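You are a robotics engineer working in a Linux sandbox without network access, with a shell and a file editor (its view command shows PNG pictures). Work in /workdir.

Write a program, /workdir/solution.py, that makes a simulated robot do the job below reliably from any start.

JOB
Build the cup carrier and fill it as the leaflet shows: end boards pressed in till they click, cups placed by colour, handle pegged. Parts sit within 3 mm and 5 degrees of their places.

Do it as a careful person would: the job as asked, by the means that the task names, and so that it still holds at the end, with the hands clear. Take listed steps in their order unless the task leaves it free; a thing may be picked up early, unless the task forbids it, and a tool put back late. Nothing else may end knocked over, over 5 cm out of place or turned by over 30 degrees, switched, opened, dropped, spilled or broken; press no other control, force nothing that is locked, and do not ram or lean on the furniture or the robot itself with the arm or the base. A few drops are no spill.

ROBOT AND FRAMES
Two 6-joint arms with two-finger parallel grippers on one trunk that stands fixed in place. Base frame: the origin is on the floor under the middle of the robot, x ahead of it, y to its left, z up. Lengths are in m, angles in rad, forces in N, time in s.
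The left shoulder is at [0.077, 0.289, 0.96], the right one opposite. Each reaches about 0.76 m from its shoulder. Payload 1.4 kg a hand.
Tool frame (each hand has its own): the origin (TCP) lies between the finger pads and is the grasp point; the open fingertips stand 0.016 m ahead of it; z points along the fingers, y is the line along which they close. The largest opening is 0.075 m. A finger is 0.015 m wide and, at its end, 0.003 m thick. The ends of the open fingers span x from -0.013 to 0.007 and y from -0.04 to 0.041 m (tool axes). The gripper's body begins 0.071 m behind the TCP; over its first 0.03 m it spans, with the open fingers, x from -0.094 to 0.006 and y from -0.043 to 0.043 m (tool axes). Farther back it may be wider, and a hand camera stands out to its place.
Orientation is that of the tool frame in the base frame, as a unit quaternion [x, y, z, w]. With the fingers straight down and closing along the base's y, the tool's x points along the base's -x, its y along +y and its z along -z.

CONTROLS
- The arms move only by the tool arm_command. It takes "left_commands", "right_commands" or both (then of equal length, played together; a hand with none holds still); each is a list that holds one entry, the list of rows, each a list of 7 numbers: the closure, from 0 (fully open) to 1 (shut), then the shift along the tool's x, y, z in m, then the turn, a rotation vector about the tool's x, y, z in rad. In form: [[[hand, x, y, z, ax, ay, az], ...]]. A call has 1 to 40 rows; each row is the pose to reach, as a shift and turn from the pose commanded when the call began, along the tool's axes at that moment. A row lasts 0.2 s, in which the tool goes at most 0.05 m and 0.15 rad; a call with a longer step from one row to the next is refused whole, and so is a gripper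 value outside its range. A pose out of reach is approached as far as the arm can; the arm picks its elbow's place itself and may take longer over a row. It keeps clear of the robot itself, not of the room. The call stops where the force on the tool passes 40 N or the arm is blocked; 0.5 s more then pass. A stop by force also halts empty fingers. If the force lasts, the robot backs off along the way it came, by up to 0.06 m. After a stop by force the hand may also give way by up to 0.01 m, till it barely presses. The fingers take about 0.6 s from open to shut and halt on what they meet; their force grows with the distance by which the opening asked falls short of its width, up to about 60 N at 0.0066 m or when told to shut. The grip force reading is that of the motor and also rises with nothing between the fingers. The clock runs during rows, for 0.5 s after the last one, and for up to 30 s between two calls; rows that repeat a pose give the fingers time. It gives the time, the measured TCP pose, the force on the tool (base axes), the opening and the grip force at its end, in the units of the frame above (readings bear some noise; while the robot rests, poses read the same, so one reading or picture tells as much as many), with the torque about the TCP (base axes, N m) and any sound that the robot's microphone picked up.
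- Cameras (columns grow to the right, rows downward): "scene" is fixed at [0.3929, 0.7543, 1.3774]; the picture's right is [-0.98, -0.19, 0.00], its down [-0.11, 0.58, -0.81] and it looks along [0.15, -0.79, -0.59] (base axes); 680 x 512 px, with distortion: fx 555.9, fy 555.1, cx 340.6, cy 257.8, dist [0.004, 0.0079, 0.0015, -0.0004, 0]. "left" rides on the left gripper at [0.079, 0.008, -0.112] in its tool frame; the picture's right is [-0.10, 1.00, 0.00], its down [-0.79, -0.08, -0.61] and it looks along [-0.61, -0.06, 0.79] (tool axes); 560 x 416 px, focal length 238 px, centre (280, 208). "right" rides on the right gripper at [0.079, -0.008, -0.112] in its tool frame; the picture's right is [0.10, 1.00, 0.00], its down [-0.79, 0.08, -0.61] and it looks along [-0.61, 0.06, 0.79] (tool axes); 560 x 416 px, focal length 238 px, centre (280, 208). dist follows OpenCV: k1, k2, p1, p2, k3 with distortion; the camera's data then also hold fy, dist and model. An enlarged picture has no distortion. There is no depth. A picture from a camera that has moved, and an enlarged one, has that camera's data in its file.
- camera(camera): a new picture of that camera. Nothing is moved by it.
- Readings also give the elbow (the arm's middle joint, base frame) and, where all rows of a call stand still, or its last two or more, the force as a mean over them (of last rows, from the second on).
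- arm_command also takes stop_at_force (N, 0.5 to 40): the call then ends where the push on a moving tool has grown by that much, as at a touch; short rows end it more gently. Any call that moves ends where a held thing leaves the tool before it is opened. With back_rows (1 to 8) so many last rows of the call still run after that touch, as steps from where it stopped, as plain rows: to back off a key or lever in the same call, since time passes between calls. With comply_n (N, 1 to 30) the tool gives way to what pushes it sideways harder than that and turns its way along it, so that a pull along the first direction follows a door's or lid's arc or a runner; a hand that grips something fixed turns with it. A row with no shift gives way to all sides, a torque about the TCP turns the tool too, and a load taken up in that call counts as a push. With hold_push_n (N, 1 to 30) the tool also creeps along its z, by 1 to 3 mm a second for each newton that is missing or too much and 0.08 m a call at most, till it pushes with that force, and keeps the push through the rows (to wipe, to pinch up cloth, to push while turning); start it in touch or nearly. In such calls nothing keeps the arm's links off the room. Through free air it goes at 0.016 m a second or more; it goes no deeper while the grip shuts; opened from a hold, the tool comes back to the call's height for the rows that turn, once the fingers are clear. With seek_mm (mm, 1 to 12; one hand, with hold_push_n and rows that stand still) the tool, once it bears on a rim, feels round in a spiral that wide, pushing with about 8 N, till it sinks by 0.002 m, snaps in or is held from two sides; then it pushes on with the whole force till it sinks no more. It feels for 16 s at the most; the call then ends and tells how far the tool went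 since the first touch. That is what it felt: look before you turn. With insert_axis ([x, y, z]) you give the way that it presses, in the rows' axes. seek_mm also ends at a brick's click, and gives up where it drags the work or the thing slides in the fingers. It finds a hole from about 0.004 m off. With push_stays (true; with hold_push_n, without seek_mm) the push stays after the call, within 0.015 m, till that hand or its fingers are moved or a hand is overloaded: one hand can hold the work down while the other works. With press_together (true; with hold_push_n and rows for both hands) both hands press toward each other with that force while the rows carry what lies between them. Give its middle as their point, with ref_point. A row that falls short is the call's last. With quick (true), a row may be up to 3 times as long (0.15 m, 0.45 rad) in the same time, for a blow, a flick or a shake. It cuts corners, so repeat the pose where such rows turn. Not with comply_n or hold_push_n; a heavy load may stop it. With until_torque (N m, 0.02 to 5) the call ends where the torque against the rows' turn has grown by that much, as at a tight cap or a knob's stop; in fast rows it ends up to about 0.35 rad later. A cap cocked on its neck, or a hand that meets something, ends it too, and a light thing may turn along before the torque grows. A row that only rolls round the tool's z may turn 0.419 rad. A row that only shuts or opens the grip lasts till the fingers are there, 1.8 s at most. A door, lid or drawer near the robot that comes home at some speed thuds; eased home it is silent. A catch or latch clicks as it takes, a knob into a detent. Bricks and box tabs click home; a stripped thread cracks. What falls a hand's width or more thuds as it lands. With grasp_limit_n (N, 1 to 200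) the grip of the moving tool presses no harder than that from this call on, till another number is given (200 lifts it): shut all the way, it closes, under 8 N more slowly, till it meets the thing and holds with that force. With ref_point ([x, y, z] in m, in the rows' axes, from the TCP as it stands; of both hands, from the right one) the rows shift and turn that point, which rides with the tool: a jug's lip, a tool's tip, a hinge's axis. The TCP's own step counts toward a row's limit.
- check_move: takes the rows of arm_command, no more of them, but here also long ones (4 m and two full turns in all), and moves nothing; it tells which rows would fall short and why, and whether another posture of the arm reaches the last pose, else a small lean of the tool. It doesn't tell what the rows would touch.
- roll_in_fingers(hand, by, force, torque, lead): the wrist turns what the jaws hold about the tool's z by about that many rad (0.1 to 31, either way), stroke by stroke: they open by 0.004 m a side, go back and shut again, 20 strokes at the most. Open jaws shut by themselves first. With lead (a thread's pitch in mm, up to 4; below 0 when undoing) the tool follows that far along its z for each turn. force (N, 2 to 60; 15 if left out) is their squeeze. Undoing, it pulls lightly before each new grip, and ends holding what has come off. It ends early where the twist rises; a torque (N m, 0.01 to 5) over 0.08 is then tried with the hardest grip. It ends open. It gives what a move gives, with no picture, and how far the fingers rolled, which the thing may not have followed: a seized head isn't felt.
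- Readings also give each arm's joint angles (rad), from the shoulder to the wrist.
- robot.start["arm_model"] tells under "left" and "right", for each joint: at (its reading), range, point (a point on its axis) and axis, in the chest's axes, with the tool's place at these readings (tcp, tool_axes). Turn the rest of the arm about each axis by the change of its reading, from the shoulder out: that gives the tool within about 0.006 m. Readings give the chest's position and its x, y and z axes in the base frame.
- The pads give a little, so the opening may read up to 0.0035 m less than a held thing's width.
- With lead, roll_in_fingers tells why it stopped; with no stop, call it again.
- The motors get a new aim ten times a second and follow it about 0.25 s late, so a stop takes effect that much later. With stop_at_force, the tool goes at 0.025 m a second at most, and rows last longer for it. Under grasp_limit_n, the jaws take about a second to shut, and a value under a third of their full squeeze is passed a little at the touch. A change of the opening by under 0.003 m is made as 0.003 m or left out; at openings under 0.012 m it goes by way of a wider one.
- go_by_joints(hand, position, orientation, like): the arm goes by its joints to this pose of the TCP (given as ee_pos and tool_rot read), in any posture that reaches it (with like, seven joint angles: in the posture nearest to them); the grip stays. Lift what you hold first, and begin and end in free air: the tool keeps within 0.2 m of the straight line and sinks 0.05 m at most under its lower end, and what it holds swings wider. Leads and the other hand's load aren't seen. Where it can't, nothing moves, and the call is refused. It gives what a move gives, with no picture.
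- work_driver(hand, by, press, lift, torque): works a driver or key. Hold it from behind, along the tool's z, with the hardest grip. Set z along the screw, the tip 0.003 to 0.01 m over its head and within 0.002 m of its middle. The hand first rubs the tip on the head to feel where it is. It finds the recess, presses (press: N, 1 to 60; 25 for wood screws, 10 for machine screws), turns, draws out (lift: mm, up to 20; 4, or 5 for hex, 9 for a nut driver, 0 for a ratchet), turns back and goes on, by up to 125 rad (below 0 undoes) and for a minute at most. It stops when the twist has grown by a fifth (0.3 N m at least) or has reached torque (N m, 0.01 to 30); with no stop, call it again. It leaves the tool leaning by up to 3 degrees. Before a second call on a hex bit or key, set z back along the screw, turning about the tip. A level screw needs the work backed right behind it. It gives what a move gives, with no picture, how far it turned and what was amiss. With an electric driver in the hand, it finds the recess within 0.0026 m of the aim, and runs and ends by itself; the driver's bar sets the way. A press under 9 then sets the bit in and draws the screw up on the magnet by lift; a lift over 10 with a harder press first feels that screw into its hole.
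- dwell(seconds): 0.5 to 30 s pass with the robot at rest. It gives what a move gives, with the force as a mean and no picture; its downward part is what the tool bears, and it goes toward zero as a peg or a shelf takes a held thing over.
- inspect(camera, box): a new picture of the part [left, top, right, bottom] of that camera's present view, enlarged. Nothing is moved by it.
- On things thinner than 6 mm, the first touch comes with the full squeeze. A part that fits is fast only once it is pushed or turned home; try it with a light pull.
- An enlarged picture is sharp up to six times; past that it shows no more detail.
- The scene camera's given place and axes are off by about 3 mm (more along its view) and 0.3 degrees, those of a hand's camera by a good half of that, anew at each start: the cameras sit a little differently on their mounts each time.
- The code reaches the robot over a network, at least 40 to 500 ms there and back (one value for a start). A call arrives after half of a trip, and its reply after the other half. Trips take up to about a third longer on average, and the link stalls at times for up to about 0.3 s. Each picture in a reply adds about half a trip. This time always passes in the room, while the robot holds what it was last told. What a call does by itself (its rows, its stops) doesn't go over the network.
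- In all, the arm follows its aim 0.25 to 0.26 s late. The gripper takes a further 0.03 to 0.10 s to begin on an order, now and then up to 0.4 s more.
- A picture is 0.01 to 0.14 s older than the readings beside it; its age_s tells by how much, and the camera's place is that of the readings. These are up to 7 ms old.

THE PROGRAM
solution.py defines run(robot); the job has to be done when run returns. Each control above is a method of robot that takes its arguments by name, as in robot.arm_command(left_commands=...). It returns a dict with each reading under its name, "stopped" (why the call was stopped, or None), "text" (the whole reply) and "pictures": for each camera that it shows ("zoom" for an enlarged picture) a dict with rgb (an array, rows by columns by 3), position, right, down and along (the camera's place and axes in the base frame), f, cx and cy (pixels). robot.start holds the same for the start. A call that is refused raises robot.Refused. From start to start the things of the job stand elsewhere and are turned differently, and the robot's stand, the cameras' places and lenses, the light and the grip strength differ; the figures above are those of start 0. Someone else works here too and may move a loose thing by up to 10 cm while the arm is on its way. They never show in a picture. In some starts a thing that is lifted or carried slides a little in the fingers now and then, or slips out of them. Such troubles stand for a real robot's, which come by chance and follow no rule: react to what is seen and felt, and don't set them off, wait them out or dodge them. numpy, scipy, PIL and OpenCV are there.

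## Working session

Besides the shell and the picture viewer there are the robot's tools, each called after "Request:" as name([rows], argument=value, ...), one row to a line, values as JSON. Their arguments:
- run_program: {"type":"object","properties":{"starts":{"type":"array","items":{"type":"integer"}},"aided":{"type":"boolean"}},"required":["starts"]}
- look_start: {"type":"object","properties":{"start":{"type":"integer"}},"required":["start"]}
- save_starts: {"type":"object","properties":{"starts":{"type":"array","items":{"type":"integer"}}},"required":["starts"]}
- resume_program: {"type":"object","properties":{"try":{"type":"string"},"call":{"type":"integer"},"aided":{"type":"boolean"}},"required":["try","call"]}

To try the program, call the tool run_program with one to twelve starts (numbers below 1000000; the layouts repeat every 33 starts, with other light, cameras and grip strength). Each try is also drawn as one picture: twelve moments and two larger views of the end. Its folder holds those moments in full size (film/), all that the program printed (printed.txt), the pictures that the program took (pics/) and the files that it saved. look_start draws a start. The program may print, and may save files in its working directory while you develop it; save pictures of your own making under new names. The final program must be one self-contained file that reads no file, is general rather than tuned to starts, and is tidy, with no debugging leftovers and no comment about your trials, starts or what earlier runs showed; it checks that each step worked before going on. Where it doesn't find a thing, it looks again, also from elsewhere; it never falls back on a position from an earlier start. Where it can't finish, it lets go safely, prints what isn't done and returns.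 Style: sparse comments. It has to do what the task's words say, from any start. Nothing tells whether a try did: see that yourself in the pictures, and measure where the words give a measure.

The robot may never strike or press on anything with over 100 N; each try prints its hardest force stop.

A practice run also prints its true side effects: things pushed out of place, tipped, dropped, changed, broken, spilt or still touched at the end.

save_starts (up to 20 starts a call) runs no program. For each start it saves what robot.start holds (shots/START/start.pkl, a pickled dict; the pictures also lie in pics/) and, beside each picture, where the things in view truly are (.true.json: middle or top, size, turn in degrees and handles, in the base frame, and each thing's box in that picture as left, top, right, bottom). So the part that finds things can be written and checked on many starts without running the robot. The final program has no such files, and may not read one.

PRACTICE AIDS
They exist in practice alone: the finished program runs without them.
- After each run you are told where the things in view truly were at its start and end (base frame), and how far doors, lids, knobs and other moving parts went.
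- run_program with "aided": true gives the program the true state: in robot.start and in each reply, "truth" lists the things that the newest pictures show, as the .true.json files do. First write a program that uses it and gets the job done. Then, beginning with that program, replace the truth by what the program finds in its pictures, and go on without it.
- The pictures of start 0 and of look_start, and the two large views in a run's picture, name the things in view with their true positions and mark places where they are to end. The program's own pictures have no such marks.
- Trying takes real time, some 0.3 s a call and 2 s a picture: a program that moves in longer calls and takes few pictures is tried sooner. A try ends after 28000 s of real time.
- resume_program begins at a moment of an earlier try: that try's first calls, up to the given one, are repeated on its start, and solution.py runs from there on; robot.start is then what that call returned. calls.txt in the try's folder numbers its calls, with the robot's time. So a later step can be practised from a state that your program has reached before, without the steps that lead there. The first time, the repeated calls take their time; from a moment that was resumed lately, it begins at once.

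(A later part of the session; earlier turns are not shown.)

```bash
cd /workdir/dev; cat src/k_cell.py
```

```text
# ---------------------------------------------------------------- the two hands among the things

DROOP = 0.035
IN_PLANE = np.array([1, 0, 1, 0, 1, 0])
SLIPPING = np.array([6 * MM, 1 * MM, 6 * MM, 0.7 * DEG, 6 * DEG, 0.7 * DEG])


def has_slid(T, least):
    """Whether a pose differs from none by more than so many mm or degrees."""
    return max(norm(twist(T)[:3]) / MM, norm(twist(T)[3:]) / DEG) > least


def slips(hand):
    """Ways in which a part may have slid in the fingers: out of them, round, or downward."""
    down = -hand.tool.T[2, :3] * [1, 0, 1]
    return ([shift(z=(10 + z) * MM) @ turn(y=angle * DEG) @ shift(z=-10 * MM)
             for angle in (0, -7, 7, -18, 18, -35, 35) for z in (0, 13)]
            + [pose(down * far * MM) @ turn(y=angle * DEG) for far in (13, 24, 35, 46) for angle in (0, -8, 8)])


def pinched(part):
    """Whether some of a held part is between the finger pads."""
    x, _, z = apply(part.parent.T @ part.T, part.shape.dots).T
    return ((z < 17 * MM) & (x > -0.025) & (x < 8 * MM)).any()


class Cell:
    """Moves the hands about and keeps what is known of the things up to date."""

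    def __init__(self, robot):
        self.hands = [Hand(robot, 'left', 1), Hand(robot, 'right', -1)]
        self.things, self.stock, self.table = [], [], ANYWHERE
        self.clicked, self.fallen, self.missed = set(), set(), Counter()

    def other(self, hand):
        return self.hands[hand is self.hands[0]]

    def family(self, node):
        """The things that share a foot with this one, and so move with it."""
        return [n for n in self.things if n.chain()[-1] is node.chain()[-1]]

    def space(self, hand, without=(), shy=True):
        things = [n for n in self.things if n not in (*without, hand.load)]
        return Space(hand, things, self.other(hand) if shy else None)

    def spaces(self, *without):
        return [self.space(hand, without, shy=False) for hand in self.hands]

    def way_to(self, hand, goal):
        """A way with room for the load to slide down in the fingers, or else with less."""
        hulls, space = [hull_at(hand.width)], self.space(hand)
        for droop in (0, DROOP) if hand.load else ():
            hulls.append(np.vstack([hulls[-1], apply(inv(hand.tool.T), hand.load.dots() - droop * EZ)]))
        hull = hulls[len(hulls) // 2]
        legs = route(space, hand.q, goal, hulls[2], [0.012]) if hand.load else None
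        legs = legs or route(space, hand.q, goal, hull)
        if legs is None and (apart := space.apart(hand.q, hull)) < 0.01:
            space.shyness += apart - 0.01
            legs = route(space, hand.q, goal, hull)
        return legs

    def follow(self, hand, legs):
        for leg, pace in zip(legs, (0.6, 1, 0.45)):
            if leg:
                start = hand.q
                hand.drive(leg, pace)
                if hand.adrift and leg is legs[1]:
                    with contextlib.suppress(hand.robot.Refused):
                        hand.jump(hand.aim)
                if norm(hand.tool.T[:3, 3] - hand.pose_at(leg[-1])[:3, 3]) > 0.035 and not hand.adrift:
                    hand.drive(leg[-2::-1] + [start], 0.5)
                    raise Upset(f'the {hand.name} hand was held up on its way')

    def try_travel(self, hand, goal):
        legs = self.way_to(hand, goal)
        if legs is not None:
            spy('travel', hand.name, [len(leg) for leg in legs])  #DBG
            self.follow(hand, legs)
        return legs is not None

    def travel(self, hand, goal):
        hand.slack = between(np.eye(4), hand.slack, 0.6)
        hand.refresh()
        if not (self.try_travel(hand, goal) or self.try_park(self.other(hand)) and self.try_travel(hand, goal)):
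            raise Upset(f'the {hand.name} hand has no clear way')

    def try_park(self, hand):
        T = stance(hand, PARKED)
        return norm((hand.tool.T - T)[:3, 3]) < 0.04 or self.try_travel(hand, backward(hand.side, T)[0])

    def park(self, hand):
        if not (self.try_park(hand) or self.try_park(self.other(hand)) and self.try_park(hand)):
            raise Upset(f'the {hand.name} hand has no clear way back')

    def make_room(self, hand, joints):
        space = self.space(hand)
        space.things = space.other
        if min(space.gap(q, hull_at(OPEN), 0) for q in joints) < 0.018:
            self.park(self.other(hand))

    def look(self, sights, subject, guesses=()):
        """Takes a picture for each (hand, points to show) and fits the hands and the things near them to these."""
        views = [hand.view(focus, self.other(hand).body) for hand, focus in sights]
        spy_look(self, views, sights, subject, guesses)  #DBG
        return self.match(views, sights, subject, guesses)

    def match(self, views, sights, subject, guesses):
        centre = np.vstack([focus for _, focus in sights]).mean(0)
        nodes = [n for n in self.things if n.shape is not LEAFLET and norm(n.middle() - centre) < n.shape.radius + 0.12]
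        free = {m: m.play for n in nodes + [hand.tool for hand, _ in sights] for m in n.chain() if m.play is not None}
        before = {n: n.T for n in free}
        priors = {n: T for n, T in before.items() if n.seat is None}
        held = next((hand for hand in self.hands if hand.load is subject), None)

        def attempt(start, stages):
            settle(start)
            fit = Fit(views, nodes, self.things, free, stages, priors)
            shares = [fit.support(nodes, view)[0] for view in views]
            own, count = fit.support([subject])
            merit = np.mean(shares) + 0.5 * (own * count + 5 * np.mean(shares)) / (count + 5) - 2e-4 * fit.cost
            return merit, min(shares), fit, {n: n.T for n in free}

        tries = [attempt(before, FINE), attempt(before, COARSE)]
        if max(tries, key=first)[1] < 0.7 or max(tries, key=first)[2].support([subject])[0] < 0.55:
            tries.append(attempt(before, WIDE))
        unmoved = {n: T for n, T in before.items() if n.seat is not None and n is not subject.parent}
        tries.append(attempt({**max(tries, key=first)[3], **unmoved}, FINE[1:]))
        _, _, fit, poses = max(tries, key=first)
        settle(poses)
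        share = fit.support([subject])[0]
        if held and share < max(0.55, subject.share - 0.05):
            guesses = slips(held)
        for _ in range(2):
            if not self.reconsider(views, subject, guesses, bool(held), share):
                break
            priors.pop(subject.parent, None)
            _, _, fit, _ = attempt({n: n.T for n in free}, COARSE if held else FINE)
            share = fit.support([subject])[0]
        spy('look', [round(v.zoom, 1) for v in views], [round(fit.support(nodes, v)[0], 2) for v in views], round(fit.cost), *[tw(inv(before[h.tool]) @ h.tool.T) for h, _ in sights], [round(t[0], 2) for t in tries], round(share, 2), [round(fit.support([subject], v)[0], 2) for v in views])  #DBG
        spy_fit(self, views, fit, subject)  #DBG
        subject.share = fit.support([subject])[0]
        for node in nodes:
            family = self.family(node)
            if node is family[0] and node.shape not in (RACK, STAND) and node.chain()[-1].name == 'foot':
                plain = fit.support(family)[1] > (15 if subject in family else 35)
                astray = plain and evidence(views, family, self.things, fit) < 0.25
            else:
                astray = node is subject and fit.support([node])[1] > 15 and subject.share < 0.3
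            if astray:
                settle(before)
                raise Upset(f'the {node.name} is not where it was', None if held and node is subject else node)
        for hand in self.hands:
            hand.trust()
        return fit

    def reconsider(self, views, part, guesses, held, share):
        """Tries other ways in which a part may sit in its seat or in the fingers; tells whether one is better."""
        seat, tries = part.parent, [(share + 0.04 + 0.04 * (held and len(views) < 2), part.parent.T)]
        home = seat.T if seat.seat is None else seat.seat
        for guess in guesses:
            seat.T = home @ guess
            play, prior = (SLIPPING, {seat: seat.T}) if held else (seat.play, None)
            share, count = Fit(views, [part], self.things, {seat: play}, COARSE, prior).support([part])
            if count > 15 and (not held or pinched(part)):
                tries.append((share - norm((inv(home) @ seat.T)[:3, 3]), seat.T))
        seat.T = max(tries, key=first)[1]
        better = seat.T is not tries[0][1]
        if better and held and has_slid(inv(home) @ seat.T, 5):
            seat.seat = untwist(twist(seat.T) * IN_PLANE)
        if better: spy('reconsidered', tw(tries[0][1]), tw(seat.T), round(tries[0][0], 2), round(max(tries, key=first)[0], 2))  #DBG
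        return better

    def watch(self, hand, points, worker_joints):
        """Takes a hand to where its camera sees the points from another side than the working hand's does."""
        worker, centre = self.other(hand), points.mean(0)
        ghosts = [n for q in worker_joints for n in worker.ghost(q)]
        own = unit(centre - worker.eye.world()[:3, 3])
        eye, hull = hand.eye.T, hull_at(hand.width)
        ahead = [shift(*-(eye[:3, 3] + distance * unit(np.array([-0.24, side, 1]))))
                 for distance in (0.25, 0.3, 0.37) for side in (-0.4, 0, 0.4)]
        tools = np.array([hanging(*centre, heading, lean, sway) for heading in range(-120, 121, 15)
                          for lean in (10, 25, 40, 52, 63) for sway in (-20, 0, 20)])
        tools = np.vstack([(tools[:, None] @ np.array(ahead)).reshape(-1, 4, 4), [hand.tool.T]])
        joints, margin = hand.joints_for(tools)
        sight = centre - (tools @ eye)[:, :3, 3]
        cost = (2 * abs(unit(sight) @ own) ** 2 + 4 * norm(sight, axis=1) + 2 * abs(unit(sight)[:, 2] + 0.5)
                + 0.1 * abs(joints - hand.q).sum(1))
        cost[-1] -= 0.3
        space, choices = self.space(hand, shy=False), []
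        space.other = tree_of(*(n.dots() for n in ghosts))
        for k in [k for k in np.argsort(cost) if margin[k] > 0.1]:
            if len(choices) > 5 and cost[k] > min(choices)[0]:
                break
            if space.gap(joints[k], hull) > 0.02:
                hand.tool.T = tools[k]
                choices.append((cost[k] + 4 - 4 * hand.lens.sees(points, self.things + ghosts[:7], 6 * MM).mean(), k))
        hand.refresh()
        for _, k in sorted(choices)[:8]:
            spy('watch', round(_, 1), k, sight[k])  #DBG
            if k == len(tools) - 1 or self.try_travel(hand, joints[k]):
                return True
        if not self.try_park(hand):
            raise Upset(f'the {hand.name} hand has no clear way back')
        return False

    def outlooks(self, spot):
        """The free hands: one where it is, then each at the stances that face the spot best."""
        hands = [hand for hand in self.hands if not hand.load]
        yield min(hands, key=lambda h: norm(h.tool.T[:3, 3] - spot))
        stances = [(hand, stance(hand, numbers)) for hand in hands for numbers in SURVEY]
        for hand, T in sorted(stances, key=lambda s: norm(apply(inv(s[1] @ s[0].eye.T), spot) * [1, 1, 0.5])):
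            goal = backward(hand.side, T)[0]
            self.make_room(hand, [goal])
            if self.try_travel(hand, goal):
                hand.slack = np.eye(4)
                hand.refresh()
                yield hand

    def seek(self, views, node, family, known, area):
        """Looks for a thing as it should stand on the table."""
        foot, parts = node.chain()[-1], [n for n in family if n.shape is not RACK]
        foot.play = LOOSE
        if len(family) > 1 or node.shape is BASE:
            level = 0.04 if len(parts) > 2 else 0.014
            return search(views, foot, parts, known, area, level, 2 * math.pi, seen=node in self.things)
        return hunt(views, node, known, area) if node.shape in RESTS else 0.0

    def check_others(self, views, lost):
        """What seems lost may have dragged something along, or be hidden by something else that was moved."""
        for node in sorted(self.things, key=lambda n: norm(n.middle() - lost.middle())):
            family, foot = self.family(node), node.parent
            if node is family[0] and node.shape in RESTS and lost not in family and node not in self.fallen:
                known, was = [n for n in self.things if n not in (*family, lost)], {node: node.T, foot: foot.T}
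                near = self.table.near(node.middle(), 0.14)
                in_sight = max(view.sees(node.dots()[::9], known).mean() for view in views) > 0.6
                worth = weigh(views, foot, family, known, LOOSE) if in_sight and norm(node.middle() - lost.middle()) < 0.3 else 1
                if worth > SEEN or self.seek(views, node, family, known, near) < max(0.55, worth + 0.15):
                    settle(was)
                else: spy('MOVED', node.name, tw(was[foot]), tw(foot.T))  #DBG

    def has_left(self, views, part):
        """Whether a part is missing from its seat, while what it sat in stands where it was."""
        host, others = self.family(part)[0], [n for n in self.things if n is not part]
        return (sum(view.shows(part, others)[0] for view in views) > 500
                and weigh(views, host.parent, [host], [n for n in others if n is not host], LOOSE) > SEEN
                and weigh(views, part.parent, [part], others, part.parent.play) < 0.25)

    def find_again(self, node):
        """Looks for a thing, with all that rests on it; a part that seems to have fallen has to be found so twice."""
        foot, was_seen = node.chain()[-1], node in self.things
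        family = [n for n in self.stock if n.chain()[-1] is foot]
        known, was = [n for n in self.things if n not in family], {node: node.T, foot: foot.T}
        spot, views, guess, combed = node.middle(), [], None, 0
        near = self.table.near(spot, 0.19) if was_seen else self.table
        may_fall = was_seen and family == [node] and node.shape in KINDS
        was_seated = was_seen and node is not family[0]
        for count, hand in enumerate(self.outlooks(spot), 1):
            foci = [None] + ([] if guess is None or not hand.lens.sees(guess, []).any() else [guess])
            views += [hand.view(focus, self.other(hand).body).freeze() for focus in foci]
            if was_seen and 1 < count < 6:
                self.check_others(views[1:], node)
            if was_seated and count > 1 and self.has_left(views, node):
                set_free(node)
                return self.find_again(node)
            worth = self.seek(views, node, family, known, near if count < 6 else self.table)
            if may_fall and node.shape.hue == 'wood' and (Relief(known).under(node.dots()) < -8 * MM).mean() > 0.15:
                worth = 0
            spy('again', node.name, count, round(worth, 2), node.middle())  #DBG
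            found = count > was_seated and worth > max(SEEN, 0.65 - 0.04 * count + 0.12 * may_fall, combed)
            if not found and may_fall and count > 2 and count % 2:
                settle(was)
                combed = comb(views, node, known, self.table)
                spy('combed', round(combed, 2), tw(node.world()))  #DBG
                found = (combed > max(0.55, worth - 0.05) and guess is not None
                         and norm(node.middle() - guess.mean(0)) < 0.008)
                guess = corners(node)
                self.fallen |= {node} if found else set()
            spy_views(views, family, known)  #DBG
            if found:
                self.things += [n for n in family if n not in self.things]
                return None
            settle(was)
        raise Failed(f'the {node.name} was not found')
```

```bash
cd /workdir/dev; sed -n 1,300p src/l_handling.py
```

```text
# ---------------------------------------------------------------- taking, fitting and putting down

IN_HAND = np.array([3 * MM, 1 * MM, 3 * MM, 0.7 * DEG, 3 * DEG, 0.7 * DEG])
CUP_IN_HAND = np.array([2 * MM, 1 * MM, 2 * MM, 0.4 * DEG, 0.4 * DEG, 0.4 * DEG])
LOCKED = spread(0.3, 0.2, 0.2, 0.1)
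LEANS = [turn(x=a * DEG) for a in (-5, 5)]
END_FOR_END = shift(x=0.025) @ turn(z=math.pi)


def relabel(part, T):
    """Gives a part another of the poses that it can't be told apart in."""
    spin, node = inv(part.world()) @ T, part if part.parent.seat is None else part.parent
    node.T = node.T @ spin
    if node.seat is not None:
        node.seat = node.seat @ spin


def stands_in(part, holder):
    X = apply(inv(holder.world()), part.dots())
    return part.world()[2, 2] > 0.99 and ((X > holder.shape.lo) & (X < holder.shape.hi - 5 * MM)).all(1).any()


class Handling(Cell):
    def approach(self, part, hand, grasp, pick):
        """Brings the open hand over a part and looks at it, and at what is round it, from there."""
        relabel(part, pick.part)
        self.make_room(hand, pick.joints[[0, -1]])
        hand.open(grasp.wide)
        tips = apply(pick.part @ grasp.T, hull_at(grasp.wide))[:, 2].min()
        extra = max(corners(part)[:, 2].max() + 0.022 - tips - HOVER, 0)
        self.travel(hand, raised(hand, pick.joints[-1], extra))
        self.look([(hand, np.vstack([corners(part) + 0.06 * d for d in (EX, EY, -EX, -EY)]))], part)
        hand.slide(pose((0.75 * HOVER + extra) * way_up(hand.tool.T)) @ part.world() @ grasp.T)
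        was = part.world()
        self.look([(hand, corners(part))], part, [END_FOR_END] if part.shape is PEG and abs(was[2, 2]) < 0.05 else ())
        if part.world()[:3, 2] @ was[:3, 2] < 0:
            raise Upset(f'the {part.name} lies the other way round')
        if hand.joints_for(part.world() @ grasp.T)[1] < -0.08:
            raise Upset(f'the {part.name} is farther off than it seemed')

    def grip(self, part, hand, grasp, T, back):
        """Eases the open hand onto a part that is at T, and shuts it."""
        opening = (1 - hand.closure) * OPEN
        for distance, leeway in [(0.02, 1.5)] * 2 + [(0, 0)] + [(0, 1.3)] * 2 * (not grasp.fitting):
            target = pose(distance * back) @ T @ grasp.T
            miss = target[:3, 3] - hand.tool.T[:3, 3]
            if norm(np.cross(miss, back) if distance else miss) > leeway * MM:
                hand.slide(target, 0.25)
        spy('at', tw(inv(T @ grasp.T) @ hand.tool.T))  #DBG
        hand.shut(KINDS[part.shape].squeeze)
        spy('shut', hand.width, tw(inv(T @ grasp.T) @ hand.tool.T))  #DBG
        if abs(hand.width - grasp.width + MM) > 3.5 * MM:
            self.let_go(hand, opening, back)
            self.missed[part] += 1
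            raise Upset(f'the {part.name} was missed', None if part.chain()[-1].name != 'foot' else part, 2)

    def let_go(self, hand, width, back=None):
        hand.load = None
        hand.relax()
        hand.open(width)
        hand.slide(pose(HOVER * (way_up(hand.tool.T) if back is None else back)) @ hand.tool.T, 0.25)

    def hold(self, part, hand, grasp):
        off = twist(inv(hand.tool.T) @ part.world() @ grasp.T) * IN_PLANE
        part.parent = seated(untwist(off), hand.tool, CUP_IN_HAND if KINDS[part.shape] is CUP else IN_HAND)
        part.T, part.share, hand.load, hand.grasp = inv(grasp.T), 1.0, part, grasp
        self.fallen.discard(part)

    def check_hold(self, hand):
        """Where a look has shown that the part slid in the fingers, the plan has to be made anew."""
        part, slid = hand.load, untwist(twist(hand.load.parent.T) * IN_PLANE)
        if has_slid(slid, 8):
            self.hold(part, hand, Grasp(inv(slid @ part.T), hand.grasp.width / MM, 2, hand.grasp.fitting,
                                        spare=KINDS[part.shape].spare))
            raise Slid(f'the {part.name} slid in the fingers')

    def take(self, part, hand, grasp, pick):
        self.approach(part, hand, grasp, pick)
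        self.grip(part, hand, grasp, part.world(), way_up(hand.tool.T))
        self.hold(part, hand, grasp)
        holders = [n for n in self.things if n.shape in (RACK, STAND) and stands_in(part, n)]
        if holders:
            self.draw_out(hand, holders[0])
        else:
            hand.slide(shift(z=HOVER) @ hand.tool.T, free=False)

    def draw_out(self, hand, holder):
        """A part that leans outward jams in its holder, so it is set upright, or else leaned the other way."""
        T, tool = hand.load.world(), hand.tool.T
        inward = unit((holder.middle() - T[:3, 3]) * [1, 1, 0])
        for lean in (0, 2, 4):
            tilt = np.cross(T[:3, 2], EZ + lean * DEG * inward) @ T[:3, :3]
            if norm(tilt) > DEG:
                hand.slide(T @ turn(*tilt) @ inv(T) @ tool, 0.2)
            hand.slide(shift(z=HOVER) @ hand.tool.T, free=False)
            if not self.came_along(hand, holder):
                return
            hand.slide(tool, 0.2)
        raise Upset(f'the {hand.load.name} is stuck in the {holder.name}', hand.load)

    def came_along(self, hand, holder):
        """Whether the holder, with what stands in it, shows better lifted than where it stood."""
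        views, family = [hand.view(corners(holder), self.other(hand).body)], self.family(holder)
        foot, was, shares = holder.parent, holder.parent.T, [0, 0]
        for height, stages in ((0, COARSE), (0, WIDE), (HOVER - 0.015, WIDE), (HOVER, WIDE)):
            foot.T = shift(z=height) @ was
            fit = Fit(views, family, self.things, {foot: spread(4, 8, 5, 2) if height else LOOSE}, stages)
            lifted = int(foot.T[2, 3] > was[2, 3] + 0.015)
            shares[lifted] = max(shares[lifted], fit.support(family)[0])
        foot.T = was
        spy('along', holder.name, np.round(shares, 2))  #DBG
        spy_views(views, [holder], self.things)  #DBG
        return shares[0] < min(0.7, shares[1] - 0.08)

    def lower(self, hand, option):
        """Brings what the hand holds down onto the bare table."""
        part = hand.load
        self.make_room(hand, option.joints[[0, -1]])
        self.travel(hand, option.joints[-1])
        self.look([(hand, np.vstack([corners(part), corners(part, option.part)]))], part)
        self.check_hold(hand)
        for height in (0.015, 0.002):
            hand.slide(shift(z=height) @ option.part @ inv(part.world()) @ hand.tool.T, 0.2, free=height > 0.01)
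        hand.press(-3.5 * EZ)

    def set_down(self, hand, option):
        part = hand.load
        self.lower(hand, option)
        heading = math.atan2(*part.world()[1::-1, 2]) if part.shape is PEG else yaw_of(option.part)
        part.parent = Node('foot', T=flat(*part.world()[:2, 3], heading), play=LOOSE)
        part.T = RESTS[part.shape][0][0]
        self.let_go(hand, hand.grasp.wide)
        self.look([(hand, corners(part))], part)

    def hand_over(self, giver, joints, grasp, spin, start):
        """Holds a part out in the air, where the other hand, coming from the joint angles `start`, takes it."""
        part, taker = giver.load, self.other(giver)
        self.park(taker)
        self.travel(giver, joints)
        taker.open(grasp.wide)
        if not self.try_travel(taker, start):
            raise Upset(f'the {taker.name} hand has no clear way')
        for distance in (0.035, None):
            self.look([(hand, corners(part)) for hand in self.hands], part)
            if distance:
                taker.slide(part.world() @ spin @ grasp.T @ shift(z=-distance), 0.25)
        self.grip(part, taker, grasp, part.world() @ spin, -taker.tool.T[:3, 2])
        part.T = part.T @ spin
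        self.hold(part, taker, grasp)
        self.let_go(giver, giver.grasp.wide, -giver.tool.T[:3, 2])
        self.park(giver)

    def drag(self, handle, hand, grasp, pick, stations):
        """Slides the carrier over the table through the stations, by one of its own parts."""
        foot = handle.chain()[-1]
        start = foot.T
        self.make_room(hand, hand.joints_for(stations @ inv(start) @ pick.part @ grasp.T)[0])
        self.approach(handle, hand, grasp, pick)
        self.grip(handle, hand, grasp, handle.world() @ upright(handle.parent), EZ)
        hold = inv(foot.T) @ hand.tool.T
        tools = stations @ inv(start) @ foot.T @ hold
        try:
            hand.drive(hand.joints_for(tools)[0], 0.25, -3 * EZ, free=False)
            lag = levelled(tools[-1] @ inv(hold)) @ inv(levelled(hand.tool.T @ inv(hold)))
            spy('dragged', tw(inv(tools[-1]) @ hand.tool.T), hand.force)  #DBG
            hand.slide(between(tools[-1], lag @ tools[-1], 0.8), 0.2, -3 * EZ, free=False)
            spy('dragged', tw(inv(tools[-1]) @ hand.tool.T), hand.force)  #DBG
            hand.relax()
        finally:
            foot.T = levelled(hand.tool.T @ inv(hold))
            self.let_go(hand, grasp.narrow)
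        self.look([(hand, corners(self.family(handle)[0]))], handle, LEANS[:2 * (handle.shape is LONG)])

    def sweep(self, part, hand, joints, T):
        """Draws the shut fingers through the joints, so that they bring a part to about T."""
        self.make_room(hand, joints)
        hand.open(0)
        self.travel(hand, joints[0])
        tools, was = np.array([hand.pose_at(q) for q in joints[1:]]), part.world()
        self.look([(hand, corners(part))], part)
        tools = pose(apply(part.world() @ inv(was), tools[0, :3, 3]) - tools[0, :3, 3]) @ tools
        for height in (0.022, 0):
            hand.slide(shift(z=height) @ tools[0], 0.25)
        hand.drive(np.clip(hand.joints_for(tools[1:])[0], Q_LOW, Q_HIGH), 0.25, free=False)
        part.parent.T, self.missed[part] = T @ inv(part.T), 0
        hand.open(OPEN)
        self.find_again(part)


def misfit(part, goal=None):
    """How far each corner of a part, or each end of a round one's axis, is from its place, in that place's axes."""
    X = part.shape.corners * ([0, 0, 1] if len(KINDS[part.shape].turns) > 2 else 1)
    goal = part.parent.parent.world() @ part.parent.seat if goal is None else goal
    return apply(inv(goal) @ part.world(), X) - X


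def upright(seat):
    """What would turn a seated part back to how it should stand, leaving it where it is."""
    return pose(r=(inv(seat.T) @ seat.seat)[:3, :3])


class Fitting:
    """Puts a part into its seat, or sets it right there, while the other hand looks on."""
    plunge, inside = 5 * MM, 4 * MM

    def __init__(self, cell, part, hand, grasp, seat):
        self.cell, self.part, self.hand, self.grasp, self.seat = cell, part, hand, grasp, seat
        self.kind, self.watched, self.lead = KINDS[part.shape], False, np.zeros(3)

    def goal(self, depth=0.0):
        return self.seat.parent.world() @ self.seat.seat @ pose(-self.kind.way * depth)

    def inward(self):
        return self.goal()[:3, :3] @ self.kind.way

    def aim(self, depth, lead=0):
        hold = inv(self.part.world()) @ self.hand.tool.T if self.hand.load else self.grasp.T
        return self.goal(depth) @ pose(self.bias(depth) + lead) @ hold

    def bias(self, depth):
        """By how much the part is to be beside its line at this depth."""
        return np.zeros(3)

    def depth(self):
        return -(misfit(self.part, self.goal()) @ self.kind.way).mean()

    def stray(self, end=1):
        """By how much the corners of the leading end (1) or of the other one (-1) are off their lines."""
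        shape, way = self.part.shape, self.kind.way
        off = misfit(self.part, self.goal())[end * (shape.corners - shape.centre) @ way > 0]
        return (off - self.bias(self.depth())) * (1 - abs(way))

    def aside(self):
        return norm(self.stray(), axis=1).max()

    def learn(self, miss):
        """A soft arm strays the same way each time, so the next move leads it the other way."""
        self.lead = np.clip(self.lead - miss, -5 * MM, 5 * MM)

    def sits(self):
        return self.clicked() and norm(misfit(self.part), axis=1).max() < self.kind.leeway

    def clicked(self):
        return True

    def watch(self, depth):
        dots, hand = self.part.shape.dots, self.hand
        leading = dots[np.argsort(-dots @ self.kind.way)[:len(dots) // 4:len(dots) // 200 + 1]]
        joints = hand.joints_for(np.array([self.aim(depth + 0.01), self.aim(depth / 2), self.aim(0)]))[0]
        self.watched = self.cell.watch(self.cell.other(hand), apply(self.goal(depth), leading), [*joints, hand.q])

    def look(self, guesses=()):
        focus = np.vstack([corners(self.part), corners(self.part, self.goal())])
        hands = [self.hand, self.cell.other(self.hand)][:1 + self.watched]
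        self.cell.look([(hand, focus) for hand in hands], self.part, guesses)
        self.note('seen', tw(self.part.parent.T if self.hand.load else np.eye(4)))  #DBG

    def note(self, word, *more):  #DBG
        spy('    ', word, tw(inv(self.goal()) @ self.part.world()), self.hand.force, *more)  #DBG

    def close_in(self, depth, aside, along, goes):
        """Small moves scatter, so they are repeated till the readings are near enough (mm)."""
        for _ in range(goes):
            if self.aside() < aside * MM and abs(self.depth() - depth) < along * MM:
                break
            self.hand.slide(self.aim(depth), 0.15)
            self.note('again')  #DBG

    def line_up(self, depth):
        if self.aside() > 0.035:
            raise Upset(f'the {self.part.name} has strayed from its seat')
        self.hand.slide(self.aim(depth), 0.2)
        self.look()
        self.close_in(depth, 1.4, 3, 2)

    def enter(self, mouth, goes):
        """One go at an opening: line up, move in softly, and jiggle where the part stands on the rim."""
        if goes in (2, 5):
            self.part.share = 1.0
        self.line_up(mouth + 5 * MM)
        self.hand.slide(self.aim(mouth - self.plunge, self.lead), 0.15, free=False)
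        self.note('in')  #DBG
        if self.depth() > mouth - self.inside:
            self.hand.shake(2.5 * self.inward(), min(1 + 0.1 * goes, 1.4))
            self.note('shaken')  #DBG
        if self.depth() > mouth - 2.5 * MM:
            self.learn(0.6 * self.stray().mean(0))

    def next_mouth(self, inside=None):
        """The opening that the part has yet to enter, or 0."""
        return max([0, *self.kind.mouths[self.kind.mouths < self.depth() + (inside or self.inside)]])

    def bring_home(self, goes):
        hand, push = self.hand, self.kind.push
        hand.slide(self.aim(0), 0.15, free=False)
        self.note('down')  #DBG
        if self.depth() > 3 * MM:
            hand.shake(3 * self.inward())
        hand.press(min(push * (1 + 0.6 * goes), push + 3 * goes + 9 * (push < 30)) * self.inward())
        self.note('pressed')  #DBG
```

```bash
cd /workdir/dev; sed -n 301,510p src/l_handling.py
```

```text
        hand.press(np.zeros(3))
        self.look()
        return abs(self.depth()) < 2 * MM and self.clicked()

    def insert(self):
        """Works the part through its openings; tells whether it is past the last of them."""
        goes, last = 0, None
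        for _ in range(24):
            mouth = self.next_mouth()
            goes, last = goes + 1 if mouth == last else 0, mouth
            if goes > (7 if mouth else 3):
                break
            if not goes:
                self.lead = np.zeros(3)
            try:
                if mouth:
                    self.enter(mouth, goes)
                elif self.bring_home(goes):
                    break
            except Stopped:
                pass
        return not mouth

    def release(self):
        off = twist(inv(self.goal()) @ self.part.world())
        play = 1.5 * self.kind.play + np.r_[abs(self.kind.way), 0, 0, 0]
        self.seat.T = self.seat.seat @ untwist(np.clip(off, -play, play))
        self.part.parent, self.part.T = self.seat, np.eye(4)
        self.cell.let_go(self.hand, self.grasp.narrow, -self.inward())
        self.look(LEANS[:2 * (self.part.shape is LONG)])
        spy('SITS', self.part.name, norm(misfit(self.part), axis=1).max())  #DBG

    def grip_again(self):
        T = self.part.world() @ upright(self.seat)
        self.cell.grip(self.part, self.hand, self.grasp, T, -self.inward())
        self.cell.hold(self.part, self.hand, self.grasp)
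        self.look()

    def work(self):
        hand, sag = self.hand, self.hand.sag
        self.watch(self.kind.mouths[0] if hand.load else 0)
        self.look()
        if hand.load:
            self.cell.check_hold(hand)
        for goes in range(4):
            if not hand.load:
                if self.sits():
                    break
                self.grip_again()
            if not self.insert():
                raise Upset(f'the {self.part.name} does not go in')
            hand.sag = (sag + hand.sag) / 2
            self.release()
        return goes > 0

    def run(self):
        """Tells whether the part was touched. After a trouble it stays if it is well in, and is else drawn out."""
        hand, hover = self.hand, self.kind.mouths[0] + 0.02
        joints = hand.joints_for(self.aim(hover))[0]
        self.cell.travel(hand, raised(hand, joints, 0.025) if hand.load and self.kind.way[2] else joints)
        hand.heard = ''
        try:
            return self.work()
        except Upset as upset:
            if hand.load and upset.lost is not hand.load:
                if self.depth() < self.kind.mouths[-1] - 6 * MM and self.aside() < 5 * MM:
                    self.release()
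                elif self.depth() < hover - 8 * MM:
                    hand.slide(pose((self.depth() - hover) * self.inward()) @ hand.tool.T, 0.2, free=False)
            raise


class CrossFitting(Fitting):
    def slats(self):
        return [n for n in self.cell.family(self.seat) if n.shape is LONG]

    def bias(self, depth):
        """The long slats may lean, so their tops are met half way."""
        offsets = [wrap(apply(inv(self.goal()) @ n.world(), [0, 0, 0.029])[0], PITCH * MM) for n in self.slats()]
        return EX * (min(offsets) + max(offsets)) / 2 * (depth > 0.012)

    def release(self):
        for slat in self.slats():
            slat.parent.play = np.minimum(slat.parent.play, self.kind.play)
        super().release()


class EndFitting(Fitting):
    def clicked(self):
        if 'snap' in self.hand.heard:
            self.cell.clicked.add(self.part)
            for slat in (n for n in self.cell.family(self.seat) if n.shape in (LONG, CROSS)):
                slat.parent.play = LOCKED
        return self.part in self.cell.clicked


class CupFitting(Fitting):
    plunge = 10 * MM

    def bias(self, depth):
        """It comes down clear of the end board."""
        return self.seat.seat[0, :3] * -0.11 * self.seat.seat[0, 3] * (depth > 0.055)

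    def bring_home(self, goes):
        if self.depth() > 6 * MM:
            self.line_up(4 * MM)
        self.close_in(0.3 * MM, 0.8, 1.2, 8)
        self.look()
        return self.aside() < (1.1 + 0.2 * goes) * MM and self.depth() < 2 * MM


class BarFitting(Fitting):
    plunge, inside, offset = 14 * MM, 9 * MM, np.zeros(3)

    def bias(self, depth):
        """A tip that meets the first board slides down it, so it comes rather high, and from either side in turn."""
        return self.offset * (depth > self.kind.mouths[0] - 3 * MM)

    def enter(self, mouth, goes):
        if not goes:
            self.watch(mouth)
        if goes % 4 and self.depth() < mouth - 3 * MM and self.aside() < 3.5 * MM:
            self.hand.slide(self.aim(mouth - self.plunge), 0.15, free=False)
            self.hand.shake((2.5 + goes % 4) * self.inward(), 1.2)
            self.note('on')  #DBG
        else:
            side, rise = ((0, 0.7), (1.5, 2), (-1.5, 2), (0, 3))[goes % 4]
            self.offset = np.array([0, side * np.sign(self.lead[1]), rise]) * MM
            super().enter(mouth, goes)
        self.look()

    def bring_home(self, goes):
        self.hand.slide(self.aim(0), 0.15)
        if self.depth() > 3 * MM:
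            self.hand.shake(3 * self.inward())
        self.close_in(0, 3, 0.7, 6)
        self.look()
        return abs(self.depth()) < MM


def slanting(grasp):
    return grasp.T[2, 2] > -0.85


class PegFitting(Fitting):
    """A peg is a push fit and would turn in slanting fingers, so these only start it, if others can take over."""

    def __init__(self, cell, part, hand, grasp, seat):
        super().__init__(cell, part, hand, grasp, seat)
        grasps = [g for _, g in reach(cell.spaces(part), PEG, [self.goal()], True)]
        self.enough = 0.0185 if slanting(grasp) and not all(map(slanting, grasps)) else 0.7 * MM

    def bias(self, depth):
        """On its way in it takes the bar to the middle."""
        return self.seat.seat[0, :3] * -misfit(self.seat.parent)[:, 0].mean() * (depth < 0.012)

    def sits(self):
        return self.depth() < self.enough + 0.8 * MM and norm(self.bias(self.enough)) < KINDS[BAR].leeway

    def enter(self, mouth, goes):
        super().enter(mouth, goes)
        self.look()

    def next_mouth(self):
        """It sticks as soon as its tip is in."""
        return super().next_mouth(0.5 * MM if self.aside() < 1.8 * MM else None)

    def bring_home(self, goes):
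        """It goes in bit by bit, under a push that grows only while it stands still."""
        hand, push = self.hand, 4
        hand.shut(200)
        for k in range(40):
            before = self.depth()
            if before < self.enough - goes * 0.3 * MM or push > (30 if before < 0.019 else 18):
                break
            hand.slide(self.aim(max(before - 3 * MM, 0), self.lead), 0.15, push * self.inward(), free=False)
            self.note('step', push, self.lead * 1e3)  #DBG
            self.learn(0.4 * self.stray(-1).mean(0))
            push += 2 * (before - self.depth() < 1.2 * MM)
            if k % 4 == 3:
                self.look()
        if self.enough < MM:
            hand.press(min(push + 4 + 3 * goes, 33) * self.inward())
        hand.press(np.zeros(3))
        self.look()
        if self.depth() < 1.5 * MM:
            self.centre_bar()
        return self.depth() < self.enough + 0.6 * MM

    def centre_bar(self):
        bar, hand = self.seat.parent, self.hand
        along = bar.world()[:3, 0]
        for least in (1.4 * MM, 0.9 * MM, 0.9 * MM):
            off = (self.part.world() - self.goal())[:3, 3] @ along + misfit(bar)[:, 0].mean()
            if abs(off) < least:
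                break
            hand.slide(pose(-off * along) @ hand.tool.T, 0.15)
            self.note('centred', off)  #DBG


def fit_in(cell, part, hand, grasp, seat):
    fittings = {CROSS: CrossFitting, END: EndFitting, BAR: BarFitting, PEG: PegFitting,
                **dict.fromkeys(CUPS.values(), CupFitting)}
    return fittings.get(part.shape, Fitting)(cell, part, hand, grasp, seat).run()
```

```bash
cd /workdir/dev; sed -n 1,310p src/m_job.py
```

```text
# ---------------------------------------------------------------- the job

DETOUR = 8
EASY, POOR = 4.5, 11


def unhandiness(places):
    """How badly the carrier stands for the steps to come: it is best near the robot, and crosswise."""
    x, y, askew = places[..., 0, 3], places[..., 1, 3], np.arcsin(np.minimum(abs(places[..., 0, 0]), 1))
    return 40 * np.maximum(x - 0.38, 0) + 20 * abs(y) + 5 * np.maximum(askew - 0.25, 0)


def hooks(bearing, side):
    """Poses, in the bar's axes, of shut fingers behind its end, and how poor a hold each of them has."""
    hull = hull_at(0)
    for heading, lean, roll in itertools.product(range(-45, 46, 15), (10, 20, 30, 37, 43, 48, 53, 57), (0, -50, 50, -70, 70)):
        tool = hanging(0, 0, 0, bearing + heading, lean) @ turn(z=roll * DEG)
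        X = apply(tool, hull)
        for bite, behind in ((0.013, 0.015), (0.007, 0.011)):
            tips = X[X[:, 2] < X[:, 2].min() + bite]
            if norm(tips[:, :2], axis=1).max() < 0.05:
                x, y, _ = tips[np.argmin(side * tips[:, 1])]
                yield (shift(-0.103 - x, side * behind - y, 0.008 - bite - X[:, 2].min()) @ tool,
                       8 * tool[1, 2] ** 2 + abs(roll) / 30 + 400 * (0.013 - bite))


def pushers(X, middle, way):
    """Poses of shut fingers just behind a part that has the points X, how far aside each is, and how poorly it pushes."""
    lane = X[abs((X - middle) @ np.cross(EZ, way)) < 0.008]
    rear = lane[lane @ way < (lane @ way).min() + 0.012]
    hull, found = hull_at(0), []
    for heading, lean, roll in itertools.product(range(-120, 121, 20), (0, 15, 30, 45), range(-90, 91, 30)):
        tool = hanging(0, 0, 0, heading, lean) @ turn(z=roll * DEG)
        H = apply(tool, hull)
        tip = H[H[:, 2].argmin()]
        for low in {rear[:, 2].min() + MM, max(rear[:, 2].min() + MM, rear[:, 2].max() - 0.008)}:
            front = max(H[H[:, 2] < tip[2] + rear[:, 2].max() - low] - tip, key=way.dot, default=np.zeros(3))
            spot = middle + way * ((rear - middle) @ way).min() - way * (0.01 + front @ way)
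            cost = 150 * norm(front[:2]) + 60 * (low - rear[:, 2].min()) + 2 * (1 - abs(tool[:3, 1] @ way))
            for aside in np.outer([0, -5 * MM, 5 * MM], np.cross(EZ, way)):
                found.append((pose(np.r_[spot[:2], low] - tip + aside) @ tool, aside, cost + 300 * norm(aside)))
    return map(np.array, zip(*found))


class Job(Handling):
    def __init__(self, robot):
        super().__init__(robot)
        self.steps, self.lost, self.off, self.drags, self.shoved = [], [], {}, 0, False
        self.troubles, self.mends, self.rakes = Counter(), Counter(), Counter()

    def begin(self):
        base = Node('base', BASE)
        views = survey(self.hands, base) or survey(self.hands, base)
        if not views:
            raise Failed('the base was not found')
        self.base = loose('base', BASE, base.T)
        stock = Stock(views, self.base)
        self.things, self.stock, self.table = stock.things, stock.all, stock.table
        self.steps = [stock.plates[:3], stock.plates[3:5], stock.plates[5:], stock.cups, [stock.bar], stock.pegs]
        self.cups, self.bar, self.pegs, self.stand = stock.cups, stock.bar, stock.pegs, stock.stand

    def host(self, shape):
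        return self.bar if shape is PEG else self.base

    def fitted(self, part):
        return part.chain()[-1] is self.base.parent

    def vacant(self, shape):
        taken = [n.world()[:3, 3] for n in self.family(self.base) if n.shape is shape]
        host = self.host(shape)
        frame = host.world() if self.fitted(host) else self.base.world() @ PLACES[BAR][0]
        return [T for T in frame @ np.array(PLACES[shape]) if all(norm(T[:3, 3] - p) > 0.015 for p in taken)]

    def picks(self, part):
        for hand in self.hands:
            if hand.load is part:
                return {(hand, hand.grasp): Option(part.world(), None, 0)}
        return reach(self.spaces(part), part.shape, [part.world()])

    def puts(self, part):
        return reach(self.spaces(part), part.shape, self.vacant(part.shape), True)

    def prospects(self, places, parts, picks):
        """For each place of the carrier, what it would cost to fill each seat of these parts."""
        to_base, costs = inv(self.base.world()), []
        around = tree_of(*(apply(to_base, n.dots()) for n in self.family(self.base)))
        for shape in dict.fromkeys(part.shape for part in parts):
            keys = [(hand, grasp) for hand in self.hands for grasp in KINDS[shape].grasps if grasp.fitting]
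            partners = {key: DETOUR for key in keys if shape in RESTS}
            for part, key in itertools.product(parts, keys):
                if part.shape is shape and key in picks[part]:
                    partners[key] = min(partners.get(key, np.inf), picks[part][key].cost)
            costs += [outlook(places, shape, to_base @ T, partners, around) for T in self.vacant(shape)]
        return np.minimum(costs, 30)

    def plan_drag(self, parts, picks):
        """A way to slide the carrier to where the parts go in more easily, if that is worth it."""
        carrier, start, next_up = self.family(self.base), self.base.parent.T, parts
        filled, ahead = any(n in carrier for n in self.cups), parts[0].shape in (LONG, CROSS, END)
        if parts[0] in self.cups and not filled:
            parts = parts + [n for n in (self.bar, *self.pegs) if n in self.things]
            picks = {**picks, **{n: self.picks(n) for n in parts if n not in picks}}

        def hindrance():
            return 20 * (not self.puts(parts[0])) + 20 * (not any(map(self.picks, next_up)))

        def rate(places):
            return self.prospects(places, parts, picks).sum(0) + ahead * unhandiness(places)

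        costs = self.prospects(start[None], parts, picks)[:, 0]
        now = costs.sum() + hindrance()
        easy = costs.max() < 14 and now < EASY * len(parts) and ahead * unhandiness(start) < 4
        if easy or filled and now < costs.sum() + 1 and costs.max() < 20:
            return None
        return self.best_drag(rate, hindrance, now + ahead * unhandiness(start) - 2.5 - 0.15 * len(carrier))

    def plan_way(self, part, lane):
        """A way to slide the carrier clear of a part and of the points that an arm passes on its way there."""
        def rate(places):
            gaps = tree.query(np.einsum('pij,kj->pki', places[:, :3, :3], body) + places[:, None, :3, 3], 1, 0, 2, 0.03)[0]
            return unhandiness(places) + 1000 * np.maximum(0.025 - gaps.min(1), 0)

        start, tree = self.base.parent.T, tree_of(lane, part.dots())
        body = apply(inv(start), np.vstack([n.dots()[::17] for n in self.family(self.base)]))
        beside = norm(apply(inv(start), part.dots())[:, :2] / BASE.hi[:2], np.inf, axis=1).min() > 1.02
        return self.best_drag(rate, lambda: 0, rate(start[None])[0] - 1) if beside else None

    def best_drag(self, rate, hindrance, limit):
        """The drag that costs least, if under the limit: by `rate` for a place, and `hindrance` once there."""
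        carrier, foot = self.family(self.base), self.base.parent
        handles = [n for n in carrier if n.shape is END] or [n for n in carrier if n.shape is LONG]
        start, outline = foot.T, sparse(BASE.dots, 0.012)
        floor = Floor([n for n in self.things if n not in carrier], self.table)
        least = min(0.012, floor.room(start[None], outline)[0] - 2 * MM)
        yaws = yaw_of(start) + np.arange(-105, 106, 15) * DEG
        places = floor.places([[0.32, -0.12], [0.58, 0.13]], 0.02, yaws, outline, 0.014)
        if not handles or not len(places):
            return None
        moves = np.array([twist(inv(start) @ T) for T in places])
        costs = rate(places) + 4 * norm(moves[:, :2], axis=1) + 0.4 * abs(moves[:, 5])
        grips = [(handle, *key, pick) for handle in handles
                 for key, pick in reach(self.spaces(handle), handle.shape, [handle.world()]).items() if key[1].fitting]
        spaces, best = {hand: self.space(hand, carrier, False) for hand in self.hands}, (limit, None)
        for k in np.argsort(costs):
            if costs[k] > best[0] - 0.5:
                break
            stations = np.array([between(start, places[k], s) for s in np.linspace(0, 1, 13)])
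            if floor.room(stations, outline).min() < least:
                continue
            ways = []
            for handle, hand, grasp, pick in grips:
                tools = stations @ inv(start) @ pick.part @ grasp.T
                joints, cost = awkwardness(hand, np.vstack([tools, [shift(z=HOVER) @ tools[-1]]]))
                ways.append((costs[k] + 0.3 * (cost + pick.cost + grasp.cost), joints,
                             (handle, hand, grasp, pick, stations)))
            for cost, joints, plan in sorted(ways, key=first):
                if cost < best[0] and spaces[plan[1]].passes(joints[::3], hull_at(plan[2].width), 0.012):
                    foot.T = places[k]
                    best = min(best, (cost + hindrance(), plan), key=first)
                    foot.T = start
                    break
        spy('drag', round(limit, 1), round(best[0], 1), best[1] and (tw(start), tw(best[1][-1][-1]), best[1][0].name, best[1][1].name))  #DBG
        return best[1]

    def plan_relay(self, part, picks, puts, shunned=None):
        """A spot on the table to which one grasp can bring the part and from which another can put it in."""
        if part.shape not in RESTS or not picks or not puts:
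            return np.inf, None, None, None, None
        rest = RESTS[part.shape][0][0]
        yaws = np.arange(0, max(RESTS[part.shape][0][2], 1), 20) * DEG
        floor = Floor([n for n in self.things if n is not part], self.table)
        places = floor.places([[0.22, -0.52], [0.62, 0.53]], 0.03, yaws, sparse(apply(rest, part.shape.dots), 0.015), 0.025)
        costs = sum(outlook(places, part.shape, rest, {key: o.cost for key, o in ends.items()}) for ends in (picks, puts))
        costs = costs + 3 * norm(places[:, :2, 3] - part.middle()[:2], axis=1)
        if shunned:
            costs[tree_of(shunned.dots()).query(places[:, :3, 3])[0] < 0.17] = np.inf
        spaces, best, tried = self.spaces(part), (np.inf, None, None, None, None), []
        for k in np.argsort(costs):
            if costs[k] > best[0] - 1 or costs[k] == np.inf or len(tried) > 40:
                break
            if all(norm(places[k] - T) > 0.05 for T in tried):
                tried.append(places[k])
                there = reach(spaces, part.shape, [places[k] @ rest], only={*picks, *puts})
                cost, *plan = pair(picks, there)
                best = min(best, (cost + pair(there, puts)[0], *plan), key=first)
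        return best

    def plan_handover(self, giver):
        """A pose in which to hold a part out, and the grasp with which the other hand takes it there."""
        part, taker, puts = giver.load, self.other(giver), self.puts(giver.load)
        kind, hold = KINDS[part.shape], inv(part.world()) @ giver.tool.T
        random, backs = np.random.default_rng(self.troubles.total()), np.array([shift(z=-k * 0.04) for k in range(3)])
        poses = np.tile(np.eye(4), (30000, 1, 1))
        poses[:, :3, :3] = Rotation.from_quat(random.normal(size=(len(poses), 4))).as_matrix()
        poses[:, :3, 3] = random.uniform([0.3, -0.1, 0.88], [0.52, 0.1, 1.05], (len(poses), 3))
        poses = poses @ pose(-part.shape.centre)
        giving, costs = awkwardness(giver, poses[:, None] @ hold @ backs[:2])
        poses, giving, costs = (a[np.argsort(costs)[:2500]] for a in (poses, giving, costs))
        fingers, plans = tree_of(apply(hold, hull_at(giver.grasp.wide))), []
        for grasp, spin in itertools.product(kind.grasps + kind.odd_grasps[2::16], kind.turns[::len(kind.turns) // 8 or 1]):
            gap = min(nearest(fingers, apply(spin @ grasp.T @ back, hull_at(grasp.wide))) for back in backs[:2])
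            if gap > 0.014:
                taking, total = awkwardness(taker, poses[:, None] @ spin @ grasp.T @ backs)
                total += costs + grasp.cost + tightness(gap - 0.008)
                total += puts[taker, grasp].cost if (taker, grasp) in puts else 2 * DETOUR + 3 * (not grasp.fitting)
                plans += [(total[k], giving[k], grasp, spin, taking[k]) for k in np.argsort(total)[:25]]
        near, clear = self.space(taker, [part], False), self.space(giver, shy=False)
        for cost, joints, grasp, spin, taking in sorted(plans, key=first)[:1500]:
            hull, load = hull_at(grasp.wide), np.vstack([hull_at(giver.grasp.wide), apply(inv(hold), part.shape.dots)])
            near.other, near.shyness = tree_of(*(n.dots() for n in giver.ghost(joints[0]))), 0
            if (cost < np.inf and near.apart(taking[-1], hull) > 0.029 and clear.gap(joints[0], load) > 0.025
                    and min(near.gap(q, hull) for q in taking) > 0.013):
                spy('handover', round(cost, 1), tw(grasp.T), joints[0], taking[0])  #DBG
                return joints[0], grasp, spin, taking[-1]
        return None

    def plan_rake(self, bar):
        """A stroke of shut fingers that swings one end of a far bar toward the robot."""
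        if bar is not self.bar or bar.world()[2, 2] < 0.999 or bar.middle()[2] > TABLE + 0.01:
            return None
        floor, outline = Floor([n for n in self.things if n is not bar], self.table), sparse(BAR.dots, 0.01)
        spaces, hull, best = self.spaces(bar), hull_at(0), (np.inf, None)
        for space, T, angle in itertools.product(spaces, alike(BAR, [bar.world()]), (15, 28, 42)):
            hand = space.hand
            shoulder = apply(inv(T), hand.limbs[0].T[:3, 3])
            side = -np.sign(shoulder[1])
            swings = [T @ shift(x=0.05) @ turn(z=side * a * DEG) @ shift(x=-0.05) for a in np.linspace(0, angle, 5)]
            if floor.room(np.array(swings[1:]), outline).min() < 0.006:
                continue
            after = min([12] + [o.cost + key[1].cost for key, o in reach(spaces, BAR, swings[-1:]).items()])
            after += 25 * norm(apply(swings[-1], [-0.1, 0, 0]) - hand.limbs[0].T[:3, 3])
            for tool, cost in hooks(math.atan2(-shoulder[1], -0.1 - shoulder[0]) / DEG, side):
                tools = [pose((S @ tool)[:3, 3], (T @ tool)[:3, :3]) for S in swings]
                away = shift(*(side * 0.012 * swings[-1][:3, 1])) @ tools[-1]
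                joints, strain = awkwardness(hand, np.array([shift(z=HOVER) @ tools[0], *tools, away, shift(z=HOVER) @ away]))
                if cost + strain + after < best[0] and min(space.gap(q, hull, 0) for q in joints) > 0.008:
                    best = cost + strain + after, (hand, joints, swings[-1])
        spy('rake', round(best[0], 1), best[1] and (tw(bar.world()), tw(best[1][2]), best[1][0].name, best[1][1][1]))  #DBG
        return best[1]

    def shift_carrier(self, plan):
        self.drags += 1
        self.drag(*plan)
        if any(map(self.fitted, self.cups)):
            self.touch_up()

    def put(self, hand, option, seat):
        self.make_room(hand, option.joints)
        fit_in(self, hand.load, hand, hand.grasp, seat)
        self.drags = 0

    def set_right(self, part):
        """Goes back to a part that seems not to be home in its seat; tells whether it had to be touched."""
        seat = part.parent
        goal = seat.parent.world() @ seat.seat
        options = reach(self.spaces(part), part.shape, [goal], True)
        if not options:
            return False
        hand, grasp = min(options, key=lambda k: k[1].cost + options[k].cost + 20 * (part.shape is PEG and slanting(k[1])))
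        relabel(part, part.world() @ inv(goal) @ options[hand, grasp].part)
        self.make_room(hand, options[hand, grasp].joints)
        hand.open(grasp.narrow)
        return fit_in(self, part, hand, grasp, seat)

    def review(self):
        """Looks at the whole carrier with both hands, and notes how far each part is off its place."""
        carrier = self.family(self.base)
        tops = np.vstack([apply(n.world(), n.shape.dots[n.shape.facing[:, 2] > 0.9][::15])
                          for n in carrier if n.shape.hue != 'wood'])
        hands = [hand for hand in self.hands if self.watch(hand, tops, [self.other(hand).q])] or self.hands
        self.look([(hand, np.vstack([corners(n) for n in carrier])) for hand in hands], self.base)
        self.off = {n: norm(misfit(n), axis=1).max() for n in carrier[1:]}
        spy('review', [(n.name, round(d / MM, 1)) for n, d in self.off.items()])  #DBG

    def mend(self, parts):
        """Sets right the first of the parts that a closer look finds off its place; tells whether there was one."""
        for part in parts:
            part = self.pegs[0] if part is self.bar and self.fitted(self.pegs[0]) else part
            self.mends[part] += 1
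            if self.mends[part] <= 4 and self.set_right(part):
                return True
        return False

    def touch_up(self):
        self.review()
        while self.mend([n for n in self.off if self.off[n] > KINDS[n.shape].leeway + 0.2 * MM]):
            self.review()

    def count(self, trouble):
        """How often a trouble has come since the last part went in."""
        key = trouble, sum(map(len, self.left()))
        self.troubles[key] += 1
        if self.troubles[key] > 6:
            raise Failed(f'{trouble}, time and again')
        return self.troubles[key]

    def renew_hold(self, hand, anyhow=True):
        """Gets another grasp on a held part, by way of the table or of the other hand."""
        part = hand.load
        goes = self.count(f'the {part.name} is held amiss')
        *_, option = self.plan_relay(part, self.picks(part), self.puts(part))
        if option:
            self.set_down(hand, option)
        elif goes != 4 and (plan := self.plan_handover(hand)):
            self.hand_over(hand, *plan)
        elif anyhow:
            self.put_aside(hand)
            raise Upset(f'the {part.name} had to be put aside', part)

    def any_hold(self, part):
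```

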